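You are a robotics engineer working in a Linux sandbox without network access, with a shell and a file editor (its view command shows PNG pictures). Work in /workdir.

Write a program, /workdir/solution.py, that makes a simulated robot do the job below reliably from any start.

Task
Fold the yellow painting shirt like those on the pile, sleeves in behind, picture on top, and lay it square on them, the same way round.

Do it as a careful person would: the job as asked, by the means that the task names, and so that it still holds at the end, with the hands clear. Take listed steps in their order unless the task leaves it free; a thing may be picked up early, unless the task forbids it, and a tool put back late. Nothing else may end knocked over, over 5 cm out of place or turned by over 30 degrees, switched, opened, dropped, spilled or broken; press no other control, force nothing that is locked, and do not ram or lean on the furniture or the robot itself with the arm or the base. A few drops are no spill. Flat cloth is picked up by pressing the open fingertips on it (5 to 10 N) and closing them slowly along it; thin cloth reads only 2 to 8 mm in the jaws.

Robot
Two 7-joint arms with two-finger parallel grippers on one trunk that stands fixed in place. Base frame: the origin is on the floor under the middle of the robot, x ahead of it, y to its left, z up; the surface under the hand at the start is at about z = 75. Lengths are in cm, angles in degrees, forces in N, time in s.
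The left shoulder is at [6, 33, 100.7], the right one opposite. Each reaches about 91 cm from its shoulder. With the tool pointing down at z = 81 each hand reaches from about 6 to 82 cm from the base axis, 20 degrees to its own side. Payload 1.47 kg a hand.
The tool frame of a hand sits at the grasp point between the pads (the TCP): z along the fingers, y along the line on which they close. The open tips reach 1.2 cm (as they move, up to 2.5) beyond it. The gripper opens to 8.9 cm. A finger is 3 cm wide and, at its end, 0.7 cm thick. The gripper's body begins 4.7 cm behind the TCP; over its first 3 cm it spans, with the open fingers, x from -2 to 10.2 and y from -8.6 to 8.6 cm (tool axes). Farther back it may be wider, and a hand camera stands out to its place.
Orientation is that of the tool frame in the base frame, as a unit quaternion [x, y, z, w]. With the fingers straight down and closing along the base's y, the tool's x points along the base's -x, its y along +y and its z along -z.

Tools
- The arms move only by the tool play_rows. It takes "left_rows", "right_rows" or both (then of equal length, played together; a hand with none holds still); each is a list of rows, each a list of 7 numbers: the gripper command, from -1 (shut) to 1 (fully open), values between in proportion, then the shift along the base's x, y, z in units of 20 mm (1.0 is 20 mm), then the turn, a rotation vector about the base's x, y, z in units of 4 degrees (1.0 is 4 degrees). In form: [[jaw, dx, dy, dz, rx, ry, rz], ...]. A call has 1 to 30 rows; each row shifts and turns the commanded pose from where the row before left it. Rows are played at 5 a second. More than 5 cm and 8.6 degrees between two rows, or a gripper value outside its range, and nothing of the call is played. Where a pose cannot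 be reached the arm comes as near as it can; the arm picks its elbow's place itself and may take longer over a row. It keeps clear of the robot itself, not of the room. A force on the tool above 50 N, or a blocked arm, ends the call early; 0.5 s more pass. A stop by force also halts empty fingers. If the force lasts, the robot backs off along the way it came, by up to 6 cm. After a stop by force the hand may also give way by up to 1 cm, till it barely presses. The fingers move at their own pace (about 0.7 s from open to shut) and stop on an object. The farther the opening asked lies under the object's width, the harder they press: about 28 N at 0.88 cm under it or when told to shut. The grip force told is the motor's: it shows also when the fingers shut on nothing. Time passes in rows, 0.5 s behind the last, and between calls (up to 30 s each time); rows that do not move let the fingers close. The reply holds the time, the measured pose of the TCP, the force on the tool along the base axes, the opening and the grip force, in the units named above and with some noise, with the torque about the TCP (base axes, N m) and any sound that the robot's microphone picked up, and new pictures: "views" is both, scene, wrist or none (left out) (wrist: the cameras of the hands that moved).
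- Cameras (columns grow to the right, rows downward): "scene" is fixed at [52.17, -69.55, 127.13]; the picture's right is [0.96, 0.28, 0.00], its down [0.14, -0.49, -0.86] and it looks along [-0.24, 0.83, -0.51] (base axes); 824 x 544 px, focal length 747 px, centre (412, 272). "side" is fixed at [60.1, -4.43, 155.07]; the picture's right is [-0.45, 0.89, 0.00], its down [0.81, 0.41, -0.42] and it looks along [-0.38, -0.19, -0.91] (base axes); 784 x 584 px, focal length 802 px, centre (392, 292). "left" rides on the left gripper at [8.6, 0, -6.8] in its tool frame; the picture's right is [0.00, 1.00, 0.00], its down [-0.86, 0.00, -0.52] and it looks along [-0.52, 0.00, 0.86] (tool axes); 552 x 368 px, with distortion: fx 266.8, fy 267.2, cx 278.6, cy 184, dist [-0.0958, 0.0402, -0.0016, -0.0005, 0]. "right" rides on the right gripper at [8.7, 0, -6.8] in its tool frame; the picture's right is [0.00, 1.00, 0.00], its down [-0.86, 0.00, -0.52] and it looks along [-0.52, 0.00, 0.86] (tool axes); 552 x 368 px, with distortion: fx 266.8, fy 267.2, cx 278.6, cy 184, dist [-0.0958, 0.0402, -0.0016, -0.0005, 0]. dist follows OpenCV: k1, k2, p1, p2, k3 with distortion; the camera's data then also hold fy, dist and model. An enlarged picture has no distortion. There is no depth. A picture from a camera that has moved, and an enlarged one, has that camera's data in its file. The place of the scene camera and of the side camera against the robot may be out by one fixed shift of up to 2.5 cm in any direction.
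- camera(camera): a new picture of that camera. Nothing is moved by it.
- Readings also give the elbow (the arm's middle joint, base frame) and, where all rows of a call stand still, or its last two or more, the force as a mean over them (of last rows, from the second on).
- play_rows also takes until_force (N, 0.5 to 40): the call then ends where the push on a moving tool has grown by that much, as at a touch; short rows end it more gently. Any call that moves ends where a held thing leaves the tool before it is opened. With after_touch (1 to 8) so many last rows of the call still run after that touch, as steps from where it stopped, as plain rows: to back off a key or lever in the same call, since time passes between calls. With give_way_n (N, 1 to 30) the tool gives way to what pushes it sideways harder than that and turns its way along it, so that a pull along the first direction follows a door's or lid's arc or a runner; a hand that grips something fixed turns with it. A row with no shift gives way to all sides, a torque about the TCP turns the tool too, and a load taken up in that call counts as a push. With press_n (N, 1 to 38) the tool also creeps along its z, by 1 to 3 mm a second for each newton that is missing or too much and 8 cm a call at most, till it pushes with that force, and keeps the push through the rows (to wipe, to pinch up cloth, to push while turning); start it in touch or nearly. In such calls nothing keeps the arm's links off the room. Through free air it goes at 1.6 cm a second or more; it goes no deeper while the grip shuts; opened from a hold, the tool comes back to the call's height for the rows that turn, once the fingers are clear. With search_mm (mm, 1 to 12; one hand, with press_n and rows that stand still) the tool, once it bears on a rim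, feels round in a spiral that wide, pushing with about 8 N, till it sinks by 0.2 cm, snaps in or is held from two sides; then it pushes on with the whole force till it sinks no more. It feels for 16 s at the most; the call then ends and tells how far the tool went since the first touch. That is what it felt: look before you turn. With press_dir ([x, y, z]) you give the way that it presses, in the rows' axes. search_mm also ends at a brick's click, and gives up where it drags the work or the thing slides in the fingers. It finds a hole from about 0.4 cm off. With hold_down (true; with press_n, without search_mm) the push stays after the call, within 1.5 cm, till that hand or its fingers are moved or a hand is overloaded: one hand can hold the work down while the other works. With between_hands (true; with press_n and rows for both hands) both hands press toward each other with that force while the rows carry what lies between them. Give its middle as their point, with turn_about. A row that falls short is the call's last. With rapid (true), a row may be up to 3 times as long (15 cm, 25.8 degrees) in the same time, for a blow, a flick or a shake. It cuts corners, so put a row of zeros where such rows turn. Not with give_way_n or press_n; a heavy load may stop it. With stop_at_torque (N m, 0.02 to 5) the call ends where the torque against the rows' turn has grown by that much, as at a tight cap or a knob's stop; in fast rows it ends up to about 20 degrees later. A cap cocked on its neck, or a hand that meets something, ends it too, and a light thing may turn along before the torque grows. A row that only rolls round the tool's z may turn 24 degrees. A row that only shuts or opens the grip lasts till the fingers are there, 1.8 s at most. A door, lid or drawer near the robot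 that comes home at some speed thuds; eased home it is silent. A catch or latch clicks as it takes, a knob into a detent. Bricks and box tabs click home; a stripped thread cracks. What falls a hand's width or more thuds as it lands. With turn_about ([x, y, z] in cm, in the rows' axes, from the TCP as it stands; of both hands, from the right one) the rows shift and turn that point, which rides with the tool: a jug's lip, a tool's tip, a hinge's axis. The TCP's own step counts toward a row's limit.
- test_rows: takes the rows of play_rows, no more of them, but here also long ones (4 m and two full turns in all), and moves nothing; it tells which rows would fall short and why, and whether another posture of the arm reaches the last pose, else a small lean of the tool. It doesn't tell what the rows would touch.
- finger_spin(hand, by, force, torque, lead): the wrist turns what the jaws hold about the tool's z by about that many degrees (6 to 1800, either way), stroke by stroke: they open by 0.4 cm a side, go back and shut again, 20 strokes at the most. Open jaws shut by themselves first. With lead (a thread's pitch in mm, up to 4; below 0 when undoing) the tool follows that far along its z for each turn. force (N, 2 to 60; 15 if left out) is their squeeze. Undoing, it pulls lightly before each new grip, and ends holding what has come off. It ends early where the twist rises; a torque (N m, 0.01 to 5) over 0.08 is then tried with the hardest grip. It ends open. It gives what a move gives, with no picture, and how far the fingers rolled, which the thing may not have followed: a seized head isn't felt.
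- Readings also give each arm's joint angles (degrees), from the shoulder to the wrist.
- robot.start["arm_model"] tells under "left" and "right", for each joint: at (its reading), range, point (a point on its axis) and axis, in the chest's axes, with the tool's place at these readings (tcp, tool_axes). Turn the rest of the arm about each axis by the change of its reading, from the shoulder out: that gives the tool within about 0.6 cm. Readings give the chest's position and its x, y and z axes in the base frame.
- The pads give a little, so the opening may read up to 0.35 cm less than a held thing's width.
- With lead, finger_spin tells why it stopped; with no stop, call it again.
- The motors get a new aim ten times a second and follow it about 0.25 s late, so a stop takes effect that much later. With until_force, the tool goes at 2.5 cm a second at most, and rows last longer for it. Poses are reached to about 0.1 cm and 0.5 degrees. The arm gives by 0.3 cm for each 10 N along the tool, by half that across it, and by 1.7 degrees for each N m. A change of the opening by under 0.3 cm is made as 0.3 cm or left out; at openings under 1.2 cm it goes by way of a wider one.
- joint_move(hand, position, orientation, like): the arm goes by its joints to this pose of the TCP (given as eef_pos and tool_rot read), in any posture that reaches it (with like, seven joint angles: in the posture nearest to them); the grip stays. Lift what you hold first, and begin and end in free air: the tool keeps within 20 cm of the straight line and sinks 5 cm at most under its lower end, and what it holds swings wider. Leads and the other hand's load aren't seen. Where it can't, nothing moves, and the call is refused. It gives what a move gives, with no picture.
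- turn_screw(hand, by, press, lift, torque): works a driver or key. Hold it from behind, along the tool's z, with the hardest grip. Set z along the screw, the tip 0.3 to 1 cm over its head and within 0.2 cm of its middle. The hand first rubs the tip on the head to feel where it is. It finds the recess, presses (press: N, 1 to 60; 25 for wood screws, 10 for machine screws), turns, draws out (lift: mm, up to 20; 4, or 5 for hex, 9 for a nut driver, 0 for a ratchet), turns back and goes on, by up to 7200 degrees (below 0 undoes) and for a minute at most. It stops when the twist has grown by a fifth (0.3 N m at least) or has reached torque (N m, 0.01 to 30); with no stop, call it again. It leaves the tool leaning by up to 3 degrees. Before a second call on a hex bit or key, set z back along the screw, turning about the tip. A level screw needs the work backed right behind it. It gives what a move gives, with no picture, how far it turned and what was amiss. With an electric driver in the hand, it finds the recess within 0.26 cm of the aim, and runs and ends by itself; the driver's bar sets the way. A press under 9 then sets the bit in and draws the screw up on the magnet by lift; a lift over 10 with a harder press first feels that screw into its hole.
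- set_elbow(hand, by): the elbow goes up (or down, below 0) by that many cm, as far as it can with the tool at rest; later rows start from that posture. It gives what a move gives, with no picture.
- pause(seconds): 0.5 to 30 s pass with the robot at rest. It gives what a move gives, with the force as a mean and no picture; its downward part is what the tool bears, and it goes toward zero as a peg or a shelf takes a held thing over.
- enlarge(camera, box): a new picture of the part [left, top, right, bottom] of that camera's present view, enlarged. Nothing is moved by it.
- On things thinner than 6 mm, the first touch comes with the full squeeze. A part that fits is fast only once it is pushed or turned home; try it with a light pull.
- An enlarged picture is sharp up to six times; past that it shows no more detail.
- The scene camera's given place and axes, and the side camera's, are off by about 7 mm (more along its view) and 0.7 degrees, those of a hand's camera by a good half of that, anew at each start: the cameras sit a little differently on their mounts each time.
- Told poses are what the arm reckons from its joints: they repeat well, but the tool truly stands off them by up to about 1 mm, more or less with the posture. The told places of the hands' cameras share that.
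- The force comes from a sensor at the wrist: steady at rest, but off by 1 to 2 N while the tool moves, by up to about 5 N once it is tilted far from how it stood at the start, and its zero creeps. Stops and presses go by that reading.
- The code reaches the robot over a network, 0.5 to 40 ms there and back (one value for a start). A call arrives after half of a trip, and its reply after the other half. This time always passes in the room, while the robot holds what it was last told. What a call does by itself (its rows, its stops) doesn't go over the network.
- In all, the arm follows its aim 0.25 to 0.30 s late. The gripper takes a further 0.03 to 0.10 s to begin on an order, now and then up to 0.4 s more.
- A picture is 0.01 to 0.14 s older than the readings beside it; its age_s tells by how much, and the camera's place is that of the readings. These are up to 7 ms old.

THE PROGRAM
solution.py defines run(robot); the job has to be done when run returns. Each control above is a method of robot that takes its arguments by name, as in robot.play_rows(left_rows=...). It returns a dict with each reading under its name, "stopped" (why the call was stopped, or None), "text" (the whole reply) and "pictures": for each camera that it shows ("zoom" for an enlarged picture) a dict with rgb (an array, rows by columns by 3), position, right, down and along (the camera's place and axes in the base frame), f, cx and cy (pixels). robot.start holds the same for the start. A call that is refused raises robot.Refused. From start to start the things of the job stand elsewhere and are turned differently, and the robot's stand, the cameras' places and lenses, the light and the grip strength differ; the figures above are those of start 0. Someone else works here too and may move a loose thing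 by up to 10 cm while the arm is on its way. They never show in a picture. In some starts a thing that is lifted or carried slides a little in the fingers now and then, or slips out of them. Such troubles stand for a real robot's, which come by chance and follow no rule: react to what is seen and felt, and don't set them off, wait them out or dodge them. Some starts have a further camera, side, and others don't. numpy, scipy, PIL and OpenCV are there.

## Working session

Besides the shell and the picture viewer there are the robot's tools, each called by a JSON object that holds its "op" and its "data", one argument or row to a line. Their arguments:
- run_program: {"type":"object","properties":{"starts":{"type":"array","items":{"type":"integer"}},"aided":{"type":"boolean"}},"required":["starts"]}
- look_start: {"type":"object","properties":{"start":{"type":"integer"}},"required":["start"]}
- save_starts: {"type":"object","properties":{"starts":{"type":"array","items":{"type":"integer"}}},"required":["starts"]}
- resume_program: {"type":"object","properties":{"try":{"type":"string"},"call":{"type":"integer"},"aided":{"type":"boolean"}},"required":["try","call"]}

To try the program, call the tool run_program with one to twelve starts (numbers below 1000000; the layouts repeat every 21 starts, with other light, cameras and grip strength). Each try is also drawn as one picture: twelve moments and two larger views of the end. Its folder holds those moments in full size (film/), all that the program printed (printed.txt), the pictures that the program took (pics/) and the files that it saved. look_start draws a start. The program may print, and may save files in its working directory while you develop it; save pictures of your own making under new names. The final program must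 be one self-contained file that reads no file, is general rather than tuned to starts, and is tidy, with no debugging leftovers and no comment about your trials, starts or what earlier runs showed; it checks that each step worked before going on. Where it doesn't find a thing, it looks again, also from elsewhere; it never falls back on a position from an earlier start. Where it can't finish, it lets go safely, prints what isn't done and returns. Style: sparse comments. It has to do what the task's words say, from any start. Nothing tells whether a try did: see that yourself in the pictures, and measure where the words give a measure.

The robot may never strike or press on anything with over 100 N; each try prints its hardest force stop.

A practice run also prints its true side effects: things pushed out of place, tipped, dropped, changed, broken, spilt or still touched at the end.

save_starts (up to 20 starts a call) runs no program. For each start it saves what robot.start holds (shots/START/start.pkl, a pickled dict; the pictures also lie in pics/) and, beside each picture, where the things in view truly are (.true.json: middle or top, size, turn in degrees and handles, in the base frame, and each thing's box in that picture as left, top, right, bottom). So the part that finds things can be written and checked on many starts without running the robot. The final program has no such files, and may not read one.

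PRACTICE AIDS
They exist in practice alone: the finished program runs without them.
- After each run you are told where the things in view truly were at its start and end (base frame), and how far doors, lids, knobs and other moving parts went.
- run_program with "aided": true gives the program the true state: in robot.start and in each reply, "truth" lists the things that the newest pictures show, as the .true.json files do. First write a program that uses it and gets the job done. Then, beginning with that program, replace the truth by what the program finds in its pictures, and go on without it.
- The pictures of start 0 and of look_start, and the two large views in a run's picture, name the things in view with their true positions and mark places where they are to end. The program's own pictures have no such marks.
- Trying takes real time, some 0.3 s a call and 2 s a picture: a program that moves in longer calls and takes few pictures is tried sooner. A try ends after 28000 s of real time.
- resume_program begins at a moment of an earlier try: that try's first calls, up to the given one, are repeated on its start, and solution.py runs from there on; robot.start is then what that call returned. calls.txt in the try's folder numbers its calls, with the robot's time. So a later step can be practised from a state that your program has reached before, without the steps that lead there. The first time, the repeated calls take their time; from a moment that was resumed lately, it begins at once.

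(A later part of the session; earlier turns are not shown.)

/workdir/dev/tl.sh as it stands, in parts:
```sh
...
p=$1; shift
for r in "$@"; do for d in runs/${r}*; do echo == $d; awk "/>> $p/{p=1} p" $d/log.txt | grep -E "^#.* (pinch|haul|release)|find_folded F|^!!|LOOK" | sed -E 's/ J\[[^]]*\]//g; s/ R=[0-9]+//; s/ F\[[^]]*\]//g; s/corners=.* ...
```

View /workdir/pics/a.png

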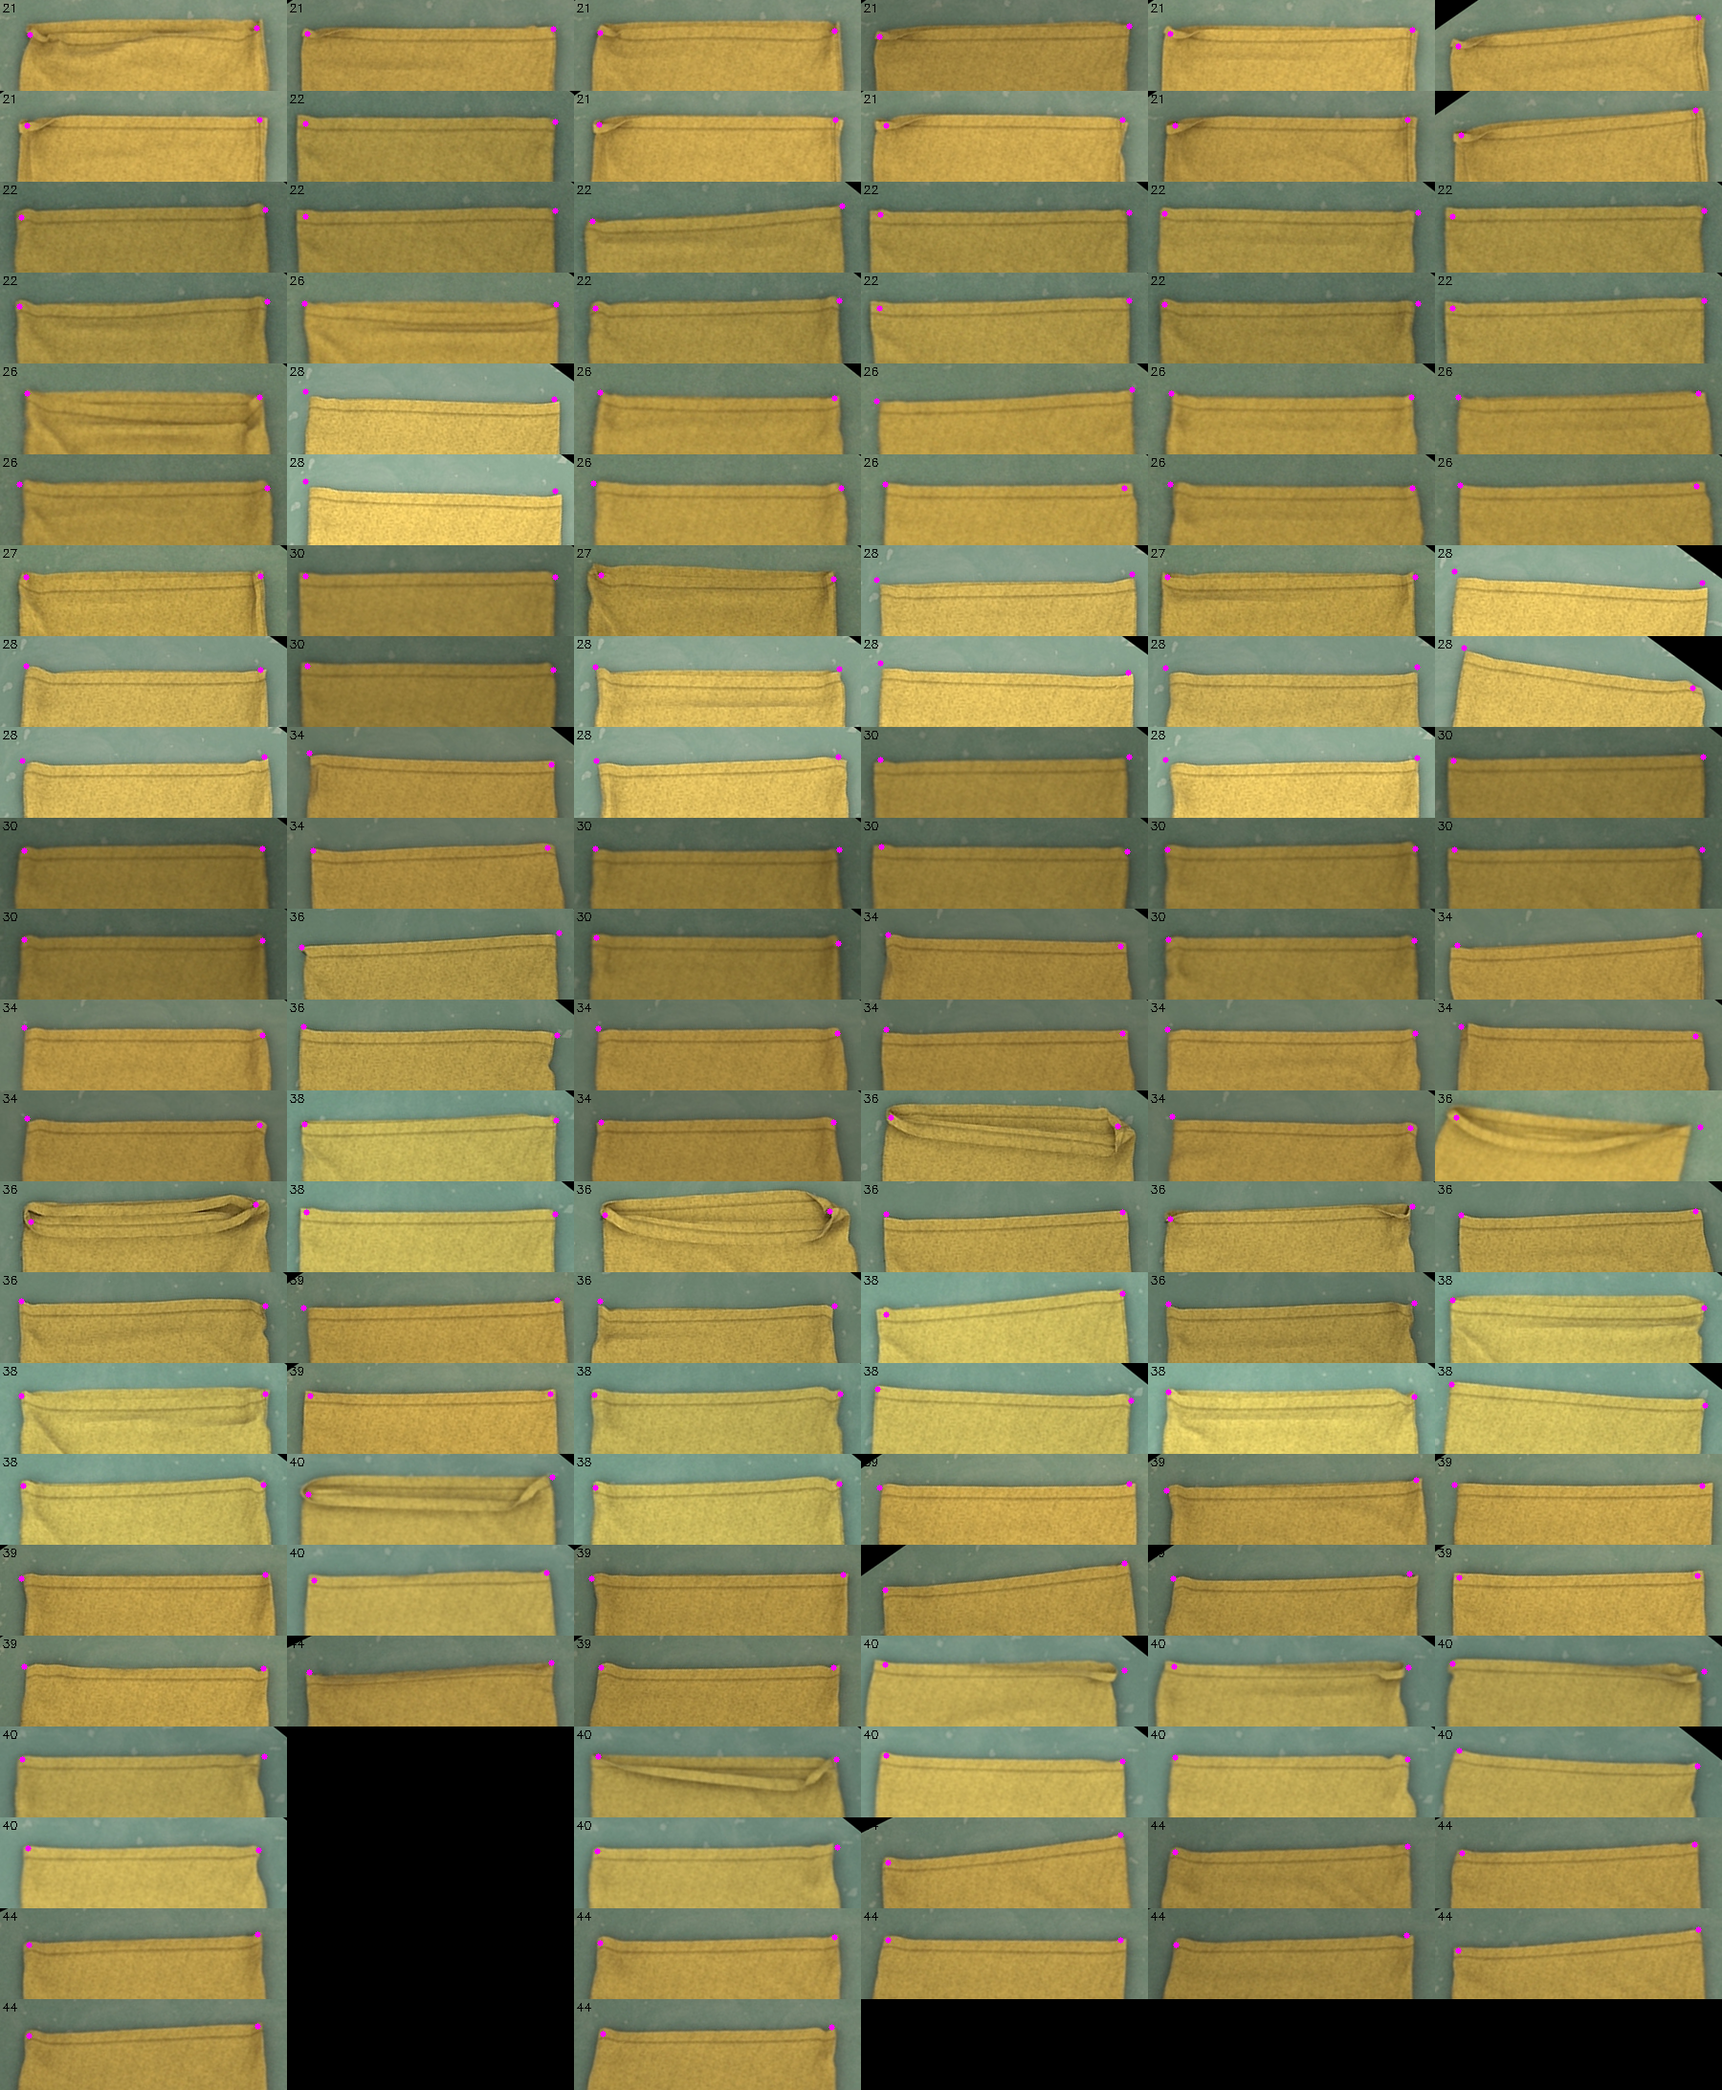

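```bash
cd /workdir; grep -B12 -A8 "^!! TROUBLE" runs/050_start26/log.txt | grep -vE "^(HEM|LOOK|   )" | cut -c1-200; grep -l "slipped" runs/0[34]*/log.txt | wc -l; ls -d runs/0[34]* | wc -l;  grep -h -B1 "TROUBLE.*slipped" runs/0[34]*/log.txt | grep "^#" | sed -E 's/ J\[[^]]*\]//g; s/ R=[0-9]+//' | cut -c1-190
```

```text
#17 pinch t=25.4(+2.1,8r) R=30 |r [ 62.9 -23.9  77.9] e=0.3 F[ 1.1 -1.5  7. ] w=0.44 J[35,38,-29,102,24,46,-52] 
#18 haul t=29.4(+4.0,16r) R=57 |r [ 43.    6.9 132.6] e=0.6 F[-1.1 -0.7 -1. ] w=0.39 J[65,7,-22,58,4,88,-1] 
#19 haul t=33.0(+3.6,15r) R=80 |r [ 43.1 -27.   79.7] e=0.1 F[-0.8 -0.6  0. ] w=0.39 J[85,-24,-93,163,-18,2,-40] 
#20 release t=35.5(+2.5,6r) R=91 |r [ 43.2 -30.2  89.2] e=0.1 F[-1.  -0.6 -0.5] w=2.55 J[50,-38,-60,159,-22,28,-36] 
#21 park t=37.8(+2.3,5r) R=92 |r [ 38.  -45.1 111.5] e=0.1 F[ 0.2  0.4 -0.2] w=2.55 J[24,-32,-31,116,-16,91,16] 
#22 fly t=40.8(+3.0,8r) R=94 |l [ 40.1  -3.  129.5] e=0.2 F[ 0.3 -0.3  0.1] w=8.89 J[43,-2,3,72,0,89,0] 
>> pinch call 23 ((5.0,{left:{p:[44.3 -2.6 75. ],az:-9.8,lean:[ 0. -0.]}},{left:([44.3 -2.6],[-0.2 -1. ])}))
#24 fly t=42.8(+2.0,7r) R=96 |l [44.8 -0.1 84.5] e=0.1 F[0.8 0.2 0.6] w=4.99 J[42,17,-1,117,1,46,30] 
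#25 pinch t=43.9(+1.1,3r) R=100 |l [44.7 -0.2 78.3] e=0.3 F[-0.1  0.   5.6] w=5.04 J[41,23,-1,119,1,37,30] 
#26 pinch t=46.1(+2.2,8r) R=117 |l [44.4 -2.6 78.4] e=0.2 F[0.2 1.5 7.7] w=0.13 J[44,25,-1,116,0,39,34] 
#27 haul t=49.4(+3.3,14r) R=133 |l [ 42.9 -20.8 132.3] e=0.5 F[-1.  -0.1 -0.8] w=0.05 J[51,15,6,58,-2,65,46] 
!! TROUBLE hang_out the cloth slipped from the fingers
>> let_go call 27 ()
#28 let_go t=51.5(+2.1,3r) R=147 |l [ 42.8 -20.8 135.2] e=0.1 F[-0.8 -0.5  0.3] w=4.99 J[51,14,6,57,-2,62,46] |r [ 37.9 -45.  114.5] e=0.1 F[ 0.1  0.  -0.2] w=4.99 J[24,-30,-31,111,-15,96,16] 
>> follow_pile call 28 ()
>> find_pile call 28 ()
#29 park t=55.0(+3.5,11r) R=150 |l [ 38.   44.9 111.5] e=0.1 F[ 0.  -0.2  0.4] w=4.99 J[26,-32,-32,116,-16,91,17] 
#30 fly t=56.7(+1.7,2r) R=151 |r [ 36.4 -49.3 111.5] e=0.1 F[-0.7  0.1  0.7] w=8.89 J[14,-50,-25,135,-28,73,25] 
<< find_pile True F([ 41.2 -51.9],14,[21.8 18. ]) [([41.9, -52.3, 78.1], 13.0), ([42.9, -51.0, 76.0], 11.0)]
1
42
#259 haul t=577.2(+3.9,16r) |l [41.1 -8.2 80.3] e=0.2 F[-2.1  1.8  1.4] w=0.0 |r [ 42.  -19.5  80. ] e=0.3 F[ 0.6  0.7 -0.1] w=0.0 
```

```bash
cd /workdir; ls; ls dev; wc -l dev/core.py dev/job.py dev/dbg.py dev/hooks.py; cat dev/build.sh; cat dev/dbg.py; cat dev/hooks.py
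```

```text
dev
pics
runs
shots
solution.py
start0
build.sh
col.py
core.py
core_old.py
core_v1.py
core_v2.py
core_v3.py
core_v4.py
corn.py
data.py
dbg.py
e1.py
e2.py
e3.py
e4.py
ex.sh
f1.py
f2.py
f3.py
f4.py
f5.py
f6.py
fin.py
fj.py
folds.py
g1.py
g2.py
g3.py
g4.py
grid.py
hooks.py
job.py
job_v1.py
job_v2.py
job_v3.py
job_v4.py
kin.py
lib.py
main.py
mock.py
mock2.py
oldlib.py
seq.py
sheet.py
show.py
snaps.py
stacks.py
sum.sh
t1.py
t2.py
t3.py
t4.py
t5.py
tab.py
tables.json
tl.sh
tru.py
v1.py
w1.py
zoomv.py
  540 dev/core.py
  609 dev/job.py
   66 dev/dbg.py
  100 dev/hooks.py
 1315 total
cd /workdir; cat dev/core.py dev/job.py dev/dbg.py dev/hooks.py dev/${1:-main}.py > solution.py


# ---- development hooks
import builtins, os, pickle, time, sys
np.set_printoptions(precision=1, suppress=True, linewidth=200)
_lf = None
CAP = 470
def log(*a):
    global _lf
    if not os.path.exists('printed.txt'): return builtins.print(*a)
    _lf = _lf or open('log.txt', 'w'); builtins.print(*a, file=_lf, flush=True)
def START():
    return int(os.getcwd().split('start')[-1].split('_')[0])
class Spy:
    def __init__(s, r):
        s.r = r; s.start = r.start; s.Refused = r.Refused; s.k = 0; s.truth = r.start.get('truth'); s.t0 = time.time(); s.clock = r.start['clock']; s.last = r.start
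    def __getattr__(s, name):
        f = getattr(s.r, name)
        def g(**kw):
            if s.clock > s.start['clock'] + CAP: raise RuntimeError('time cap')
            d = f(**kw); s.k += 1
            fr = sys._getframe(1); names = []
            while fr and len(names) < 4:
                if fr.f_code.co_name not in ('move', 'picture', '<dictcomp>', '<listcomp>', '<module>'): names.append(fr.f_code.co_name)
                fr = fr.f_back
            if name in ('camera', 'enlarge'):
                p = d['pictures']['zoom' if name == 'enlarge' else kw['camera']]
                if d.get('truth'): s.truth = d['truth']
                pickle.dump({'pic': {k: v for k, v in p.items() if k != 'rgb'}, 'truth': d.get('truth'), 'by': names}, open(f'p{s.k:03d}.pkl', 'wb'))
                cv2.imwrite(f'p{s.k:03d}.jpg', p['rgb'][..., ::-1], [1, 97, cv2.IMWRITE_JPEG_SAMPLING_FACTOR, cv2.IMWRITE_JPEG_SAMPLING_FACTOR_444])
                p['k'] = s.k
            elif 'clock' in d:
                hs = [h for h in HANDS if h + '_rows' in kw] or HANDS
                n = len(kw.get(hs[0] + '_rows', []))
                txt = ''
                for h in hs:
                    e = ''
                    if h + '_rows' in kw and hasattr(s, 'last'):
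                        e = f" e={np.linalg.norm(np.array(s.last[h+'_eef_pos']) + 2*np.sum(kw[h+'_rows'],0)[1:4] - d[h+'_eef_pos']):.1f}"
                    txt += f" |{h[0]} {np.array(d[h+'_eef_pos'])}{e} F{np.array(d[h+'_force'])} w={d[h+'_gripper_width']} J{np.round(d[h+'_joint angles']).astype(int).tolist()}".replace(', ', ',')
                log(f"#{s.k} {names[0]} t={d['clock']:.1f}(+{d['clock']-s.clock:.1f},{n}r) R={time.time()-s.t0:.0f}{txt}", ('STOP ' + d['stopped'][:90]) if d['stopped'] else '')
                s.clock = d['clock']; s.last = d
            return d
        return g
    def shirt(s):
        t = [x for x in (s.truth or []) if x['name'].startswith('yellow')]
        return t[0] if t else None
def draw(view, name, polys=(), pts=(), centre=None, half=32):
    im = np.ascontiguousarray(view.rgb[..., ::-1]).copy()
    cols = [(255, 0, 255), (255, 80, 0), (0, 0, 255), (255, 255, 255), (0, 0, 0)]
    for i, p in enumerate(polys): cv2.polylines(im, [np.round(view.cells(np.asarray(p)[:, :2]) * 16).astype(np.int32)], True, cols[i % 5], 1, cv2.LINE_AA, 4)
    for i, p in enumerate(pts): cv2.circle(im, tuple(np.round(view.cells(np.asarray(p)[:2])).astype(int).tolist()), 3, cols[i % 5], -1)
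    c = view.cells(centre) if centre is not None else np.array(im.shape[:2]) / 2
    n = int(2 * half / CELL)
    im = cv2.getRectSubPix(im, (n, n), (float(c[0]), float(c[1])))[::-1, ::-1]
    if name: cv2.imwrite(name + '.jpg', im, [1, 92])
    return np.ascontiguousarray(im)
def loadpic(f):
    d = pickle.load(open(f + '.pkl', 'rb')); d['pic']['rgb'] = cv2.imread(f + '.jpg')[..., ::-1].copy(); return d
def guarded(f):
    def run(robot):
        import traceback
        try: f(Spy(robot))
        except Exception as e:
            log(traceback.format_exc()); builtins.print('EXC', repr(e)[:100])
    return run

def _rgb(view):
    uv = project(view.pic, np.dstack([view.xy, np.full(view.xy.shape[:2], view.height)])).astype(np.float32)
    view.rgb = cv2.remap(view.pic['rgb'], uv[..., 0], uv[..., 1], cv2.INTER_CUBIC)
    return view
def _fmt(x):
    if isinstance(x, Frame): return f"F({x.origin},{x.turn:.0f},{x.size})"
    if isinstance(x, np.ndarray) and x.size > 8: return '..'
    if isinstance(x, (list, tuple)): return '(' + ','.join(_fmt(y) for y in x) + ')'
    if isinstance(x, dict): return '{' + ','.join(f'{k}:{_fmt(y)}' for k, y in x.items()) + '}'
    if isinstance(x, (float, np.floating)): return f'{x:.2f}' if abs(x) < 3 else f'{x:.1f}'
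    if callable(x) or isinstance(x, View): return '..'
    return str(x)
_S = dict(n=0, last='start', job=None)
def _trace(name, mark=True):
    f = getattr(Job, name)
    def g(self, *a, **k):
        _S['job'] = self
        log('>>', name, 'call', self.arms.robot.k, _fmt(a)[:260])
        if mark: _S['last'] = name
        try: r = f(self, *a, **k)
        except Trouble as t:
            if not getattr(t, 'told', 0): log('!! TROUBLE', name, t); t.told = 1
            raise
        if name in ('find_pile', 'measure_pile', 'feel_height', 'find_folded', 'inspect'): log('<<', name, _fmt(r), _fmt(self.pile), [(t['centre'], t['yaw'] + 90) for t in (self.arms.robot.truth or []) if t['name'].startswith('folded')])
        if name == 'survey': log('<< table', _fmt((self.near, self.wall, self.left)))
        return r
    setattr(Job, name, g)
for _n in 'make_room push hang_out lay_by_sleeves clear_pile heap lay_by_hem let_go fold_sides fold_in fold_hem_over transfer pat'.split(): _trace(_n)
for _n in 'survey find_pile measure_pile follow_pile inspect feel_height find_folded pinch lay fetch_pile return_pile spread'.split(): _trace(_n, False)
_view_of = Job.view_of
def view_of(self, where, height, level, box, hand=None):
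    v = _view_of(self, where, height, level, box, hand); _S['n'] += 1
    t = self.arms.robot.shirt(); by = sys._getframe(1).f_code.co_name
    _S['name'] = f"v{_S['n']:02d}_{'P' if by == 'sight' else ''}{_S['last']}"; _S['pts'] = t['own_corners'] + [t['neck']] if t else []
    _S['where'] = np.array(where); _S['half'] = 20 if height < 50 else 33
    draw(_rgb(v), _S['name'], [], _S['pts'], where, _S['half'])
    pickle.dump((where, level), open(f"w{self.arms.robot.k:03d}.pkl", 'wb'))
    log('LOOK', _S['name'], 'call', self.arms.robot.k, t and ' '.join(f'{k}={t[k]}'.replace(' ', '') for k in t if k not in ('name', 'box', 'centre')))
    return v
Job.view_of = view_of
_find_hem = find_hem
def find_hem(view, outline, expected):
    hem = _find_hem(view, outline, expected); cuffs = find_cuffs(view, outline)[:1]
    draw(view, _S['name'], ([hem.world([(17, HEM / 2), (0, HEM / 2), (0, -HEM / 2), (17, -HEM / 2)])] if hem else []) + [c + 2 * heading(np.arange(0, 360, 30)).T for c in cuffs], _S['pts'], _S['where'], 33)
    log('HEM', _fmt(hem), 'H' if hem else 'c' if cuffs else '-', 'area', round(signed_area(outline)), 'pink', round(len(view.print_on(outline)) * CELL ** 2), 'flat', bool(hem and lies_flat(hem, outline)))
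    if hem:
        p = hem.local(outline)
        log('   ', _fmt([[side_at(p, u, s, 0.5) for u in range(4, 21, 4)] + [side_at(p, 32, s, 7)] + [end_at(p, s * v, 1) for v in (5, 11)] for s in (1, -1)]))
    return hem
_fco = Job.fold_hem_over
def fco(self, shirt, outline):
    p = shirt.local(outline)
    log('STRIP', ' '.join(f"{k}:{-side_at(p, k, -1, .6):.1f}/{side_at(p, k, 1, .6):.1f}" for k in range(2, 41, 4)), 'u', p[:, 0].min().round(1), p[:, 0].max().round(1))
    return _fco(self, shirt, outline)
Job.fold_hem_over = fco

def restore(robot, run):
    import re
    job = Job(robot); txt = open(f'/workdir/runs/{run}_start{START()}/log.txt').read()
    job.near, job.wall, job.left = map(float, re.search(r'<< table \((.*)\)', txt)[1].split(','))
    job.table = np.array([(job.near, job.left - 96), (job.wall, job.left - 96), (job.wall, job.left), (job.near, job.left)])
    job.collar = float(np.clip(job.near + 2, 27, 36))
    fr = lambda m: Frame(np.array(m[0].split(), float), float(m[1]), np.array(m[2].split(), float))
    ps = re.findall(r'<< find_pile True F\(\[(.*?)\],(.*?),\[(.*?)\]', txt.split('>> spread')[0])
    job.home, job.pile, job.pile_top = fr(ps[0]), fr(ps[-1]), 79.2
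    job.size = job.home.size - 0.3
    job.where = np.array([job.collar + 22, job.line()])
    return job


def side_view(j, at0, level, name):
    h = 'left' if at0[1] > -12 else 'right'
    best = None
    for b in range(0, 360, 15):
        at = np.r_[at0 + 27 * heading(b), level + 15]
        d = np.r_[at0, level + 1] - at; az = outward(h, at) + wrap(bearing(d) - outward(h, at)); pitch = np.degrees(np.arctan2(np.hypot(*d[:2]), -d[2]))
        lean = heading(az) * min(pitch + CAMERA_TILT - 12, 66)
        p = at - orientation(az, *lean).apply(CAMERA_AT) + [0, 0, 4]
        c = 10 * abs(strain(h, p, lean)) + abs(az - outward(h, at)) * .3 + abs(abs(wrap(b - j.pile.turn)) - 110) * .5
        if best is None or c < best[0]: best = c, dict(p=p, az=az, lean=lean, w=FULL_OPEN)
    j.arms.fly({h: best[1]})
    cv2.imwrite(f"v{_S['n']:02d}_z{name}.jpg", j.arms.picture(h, (126, 0, 426, 300))['rgb'][..., ::-1])
    j.arms.move({h: dict(by=[0, 0, 12])})
_sight = Job.sight
def sight(self, spot, top):
    r = _sight(self, spot, top)
    if r and sys._getframe(1).f_code.co_name == 'inspect':
        stack, outline, picture = r; p = self.pile.local(outline); half = self.home.size / 2 + .2
        log('STACK', 'edges', np.r_[p.max(0) - half, -p.min(0) - half], 'print', self.pile.local(picture).mean(0) - self.picture.mean(0), 'size', stack.size - self.home.size, f'turn {wrap(stack.turn - self.pile.turn):.0f} jut {jut(stack, outline):.2f} area {len(picture) / len(self.picture):.2f}')
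    return r
Job.sight = sight
_inspect = Job.inspect
def inspect(self):
    r = _inspect(self)
    try:
        if os.path.exists('printed.txt'): side_view(self, self.pile.origin, self.pile_top + 1.5, 'side')
    except Trouble: pass
    return r
Job.inspect = inspect
```

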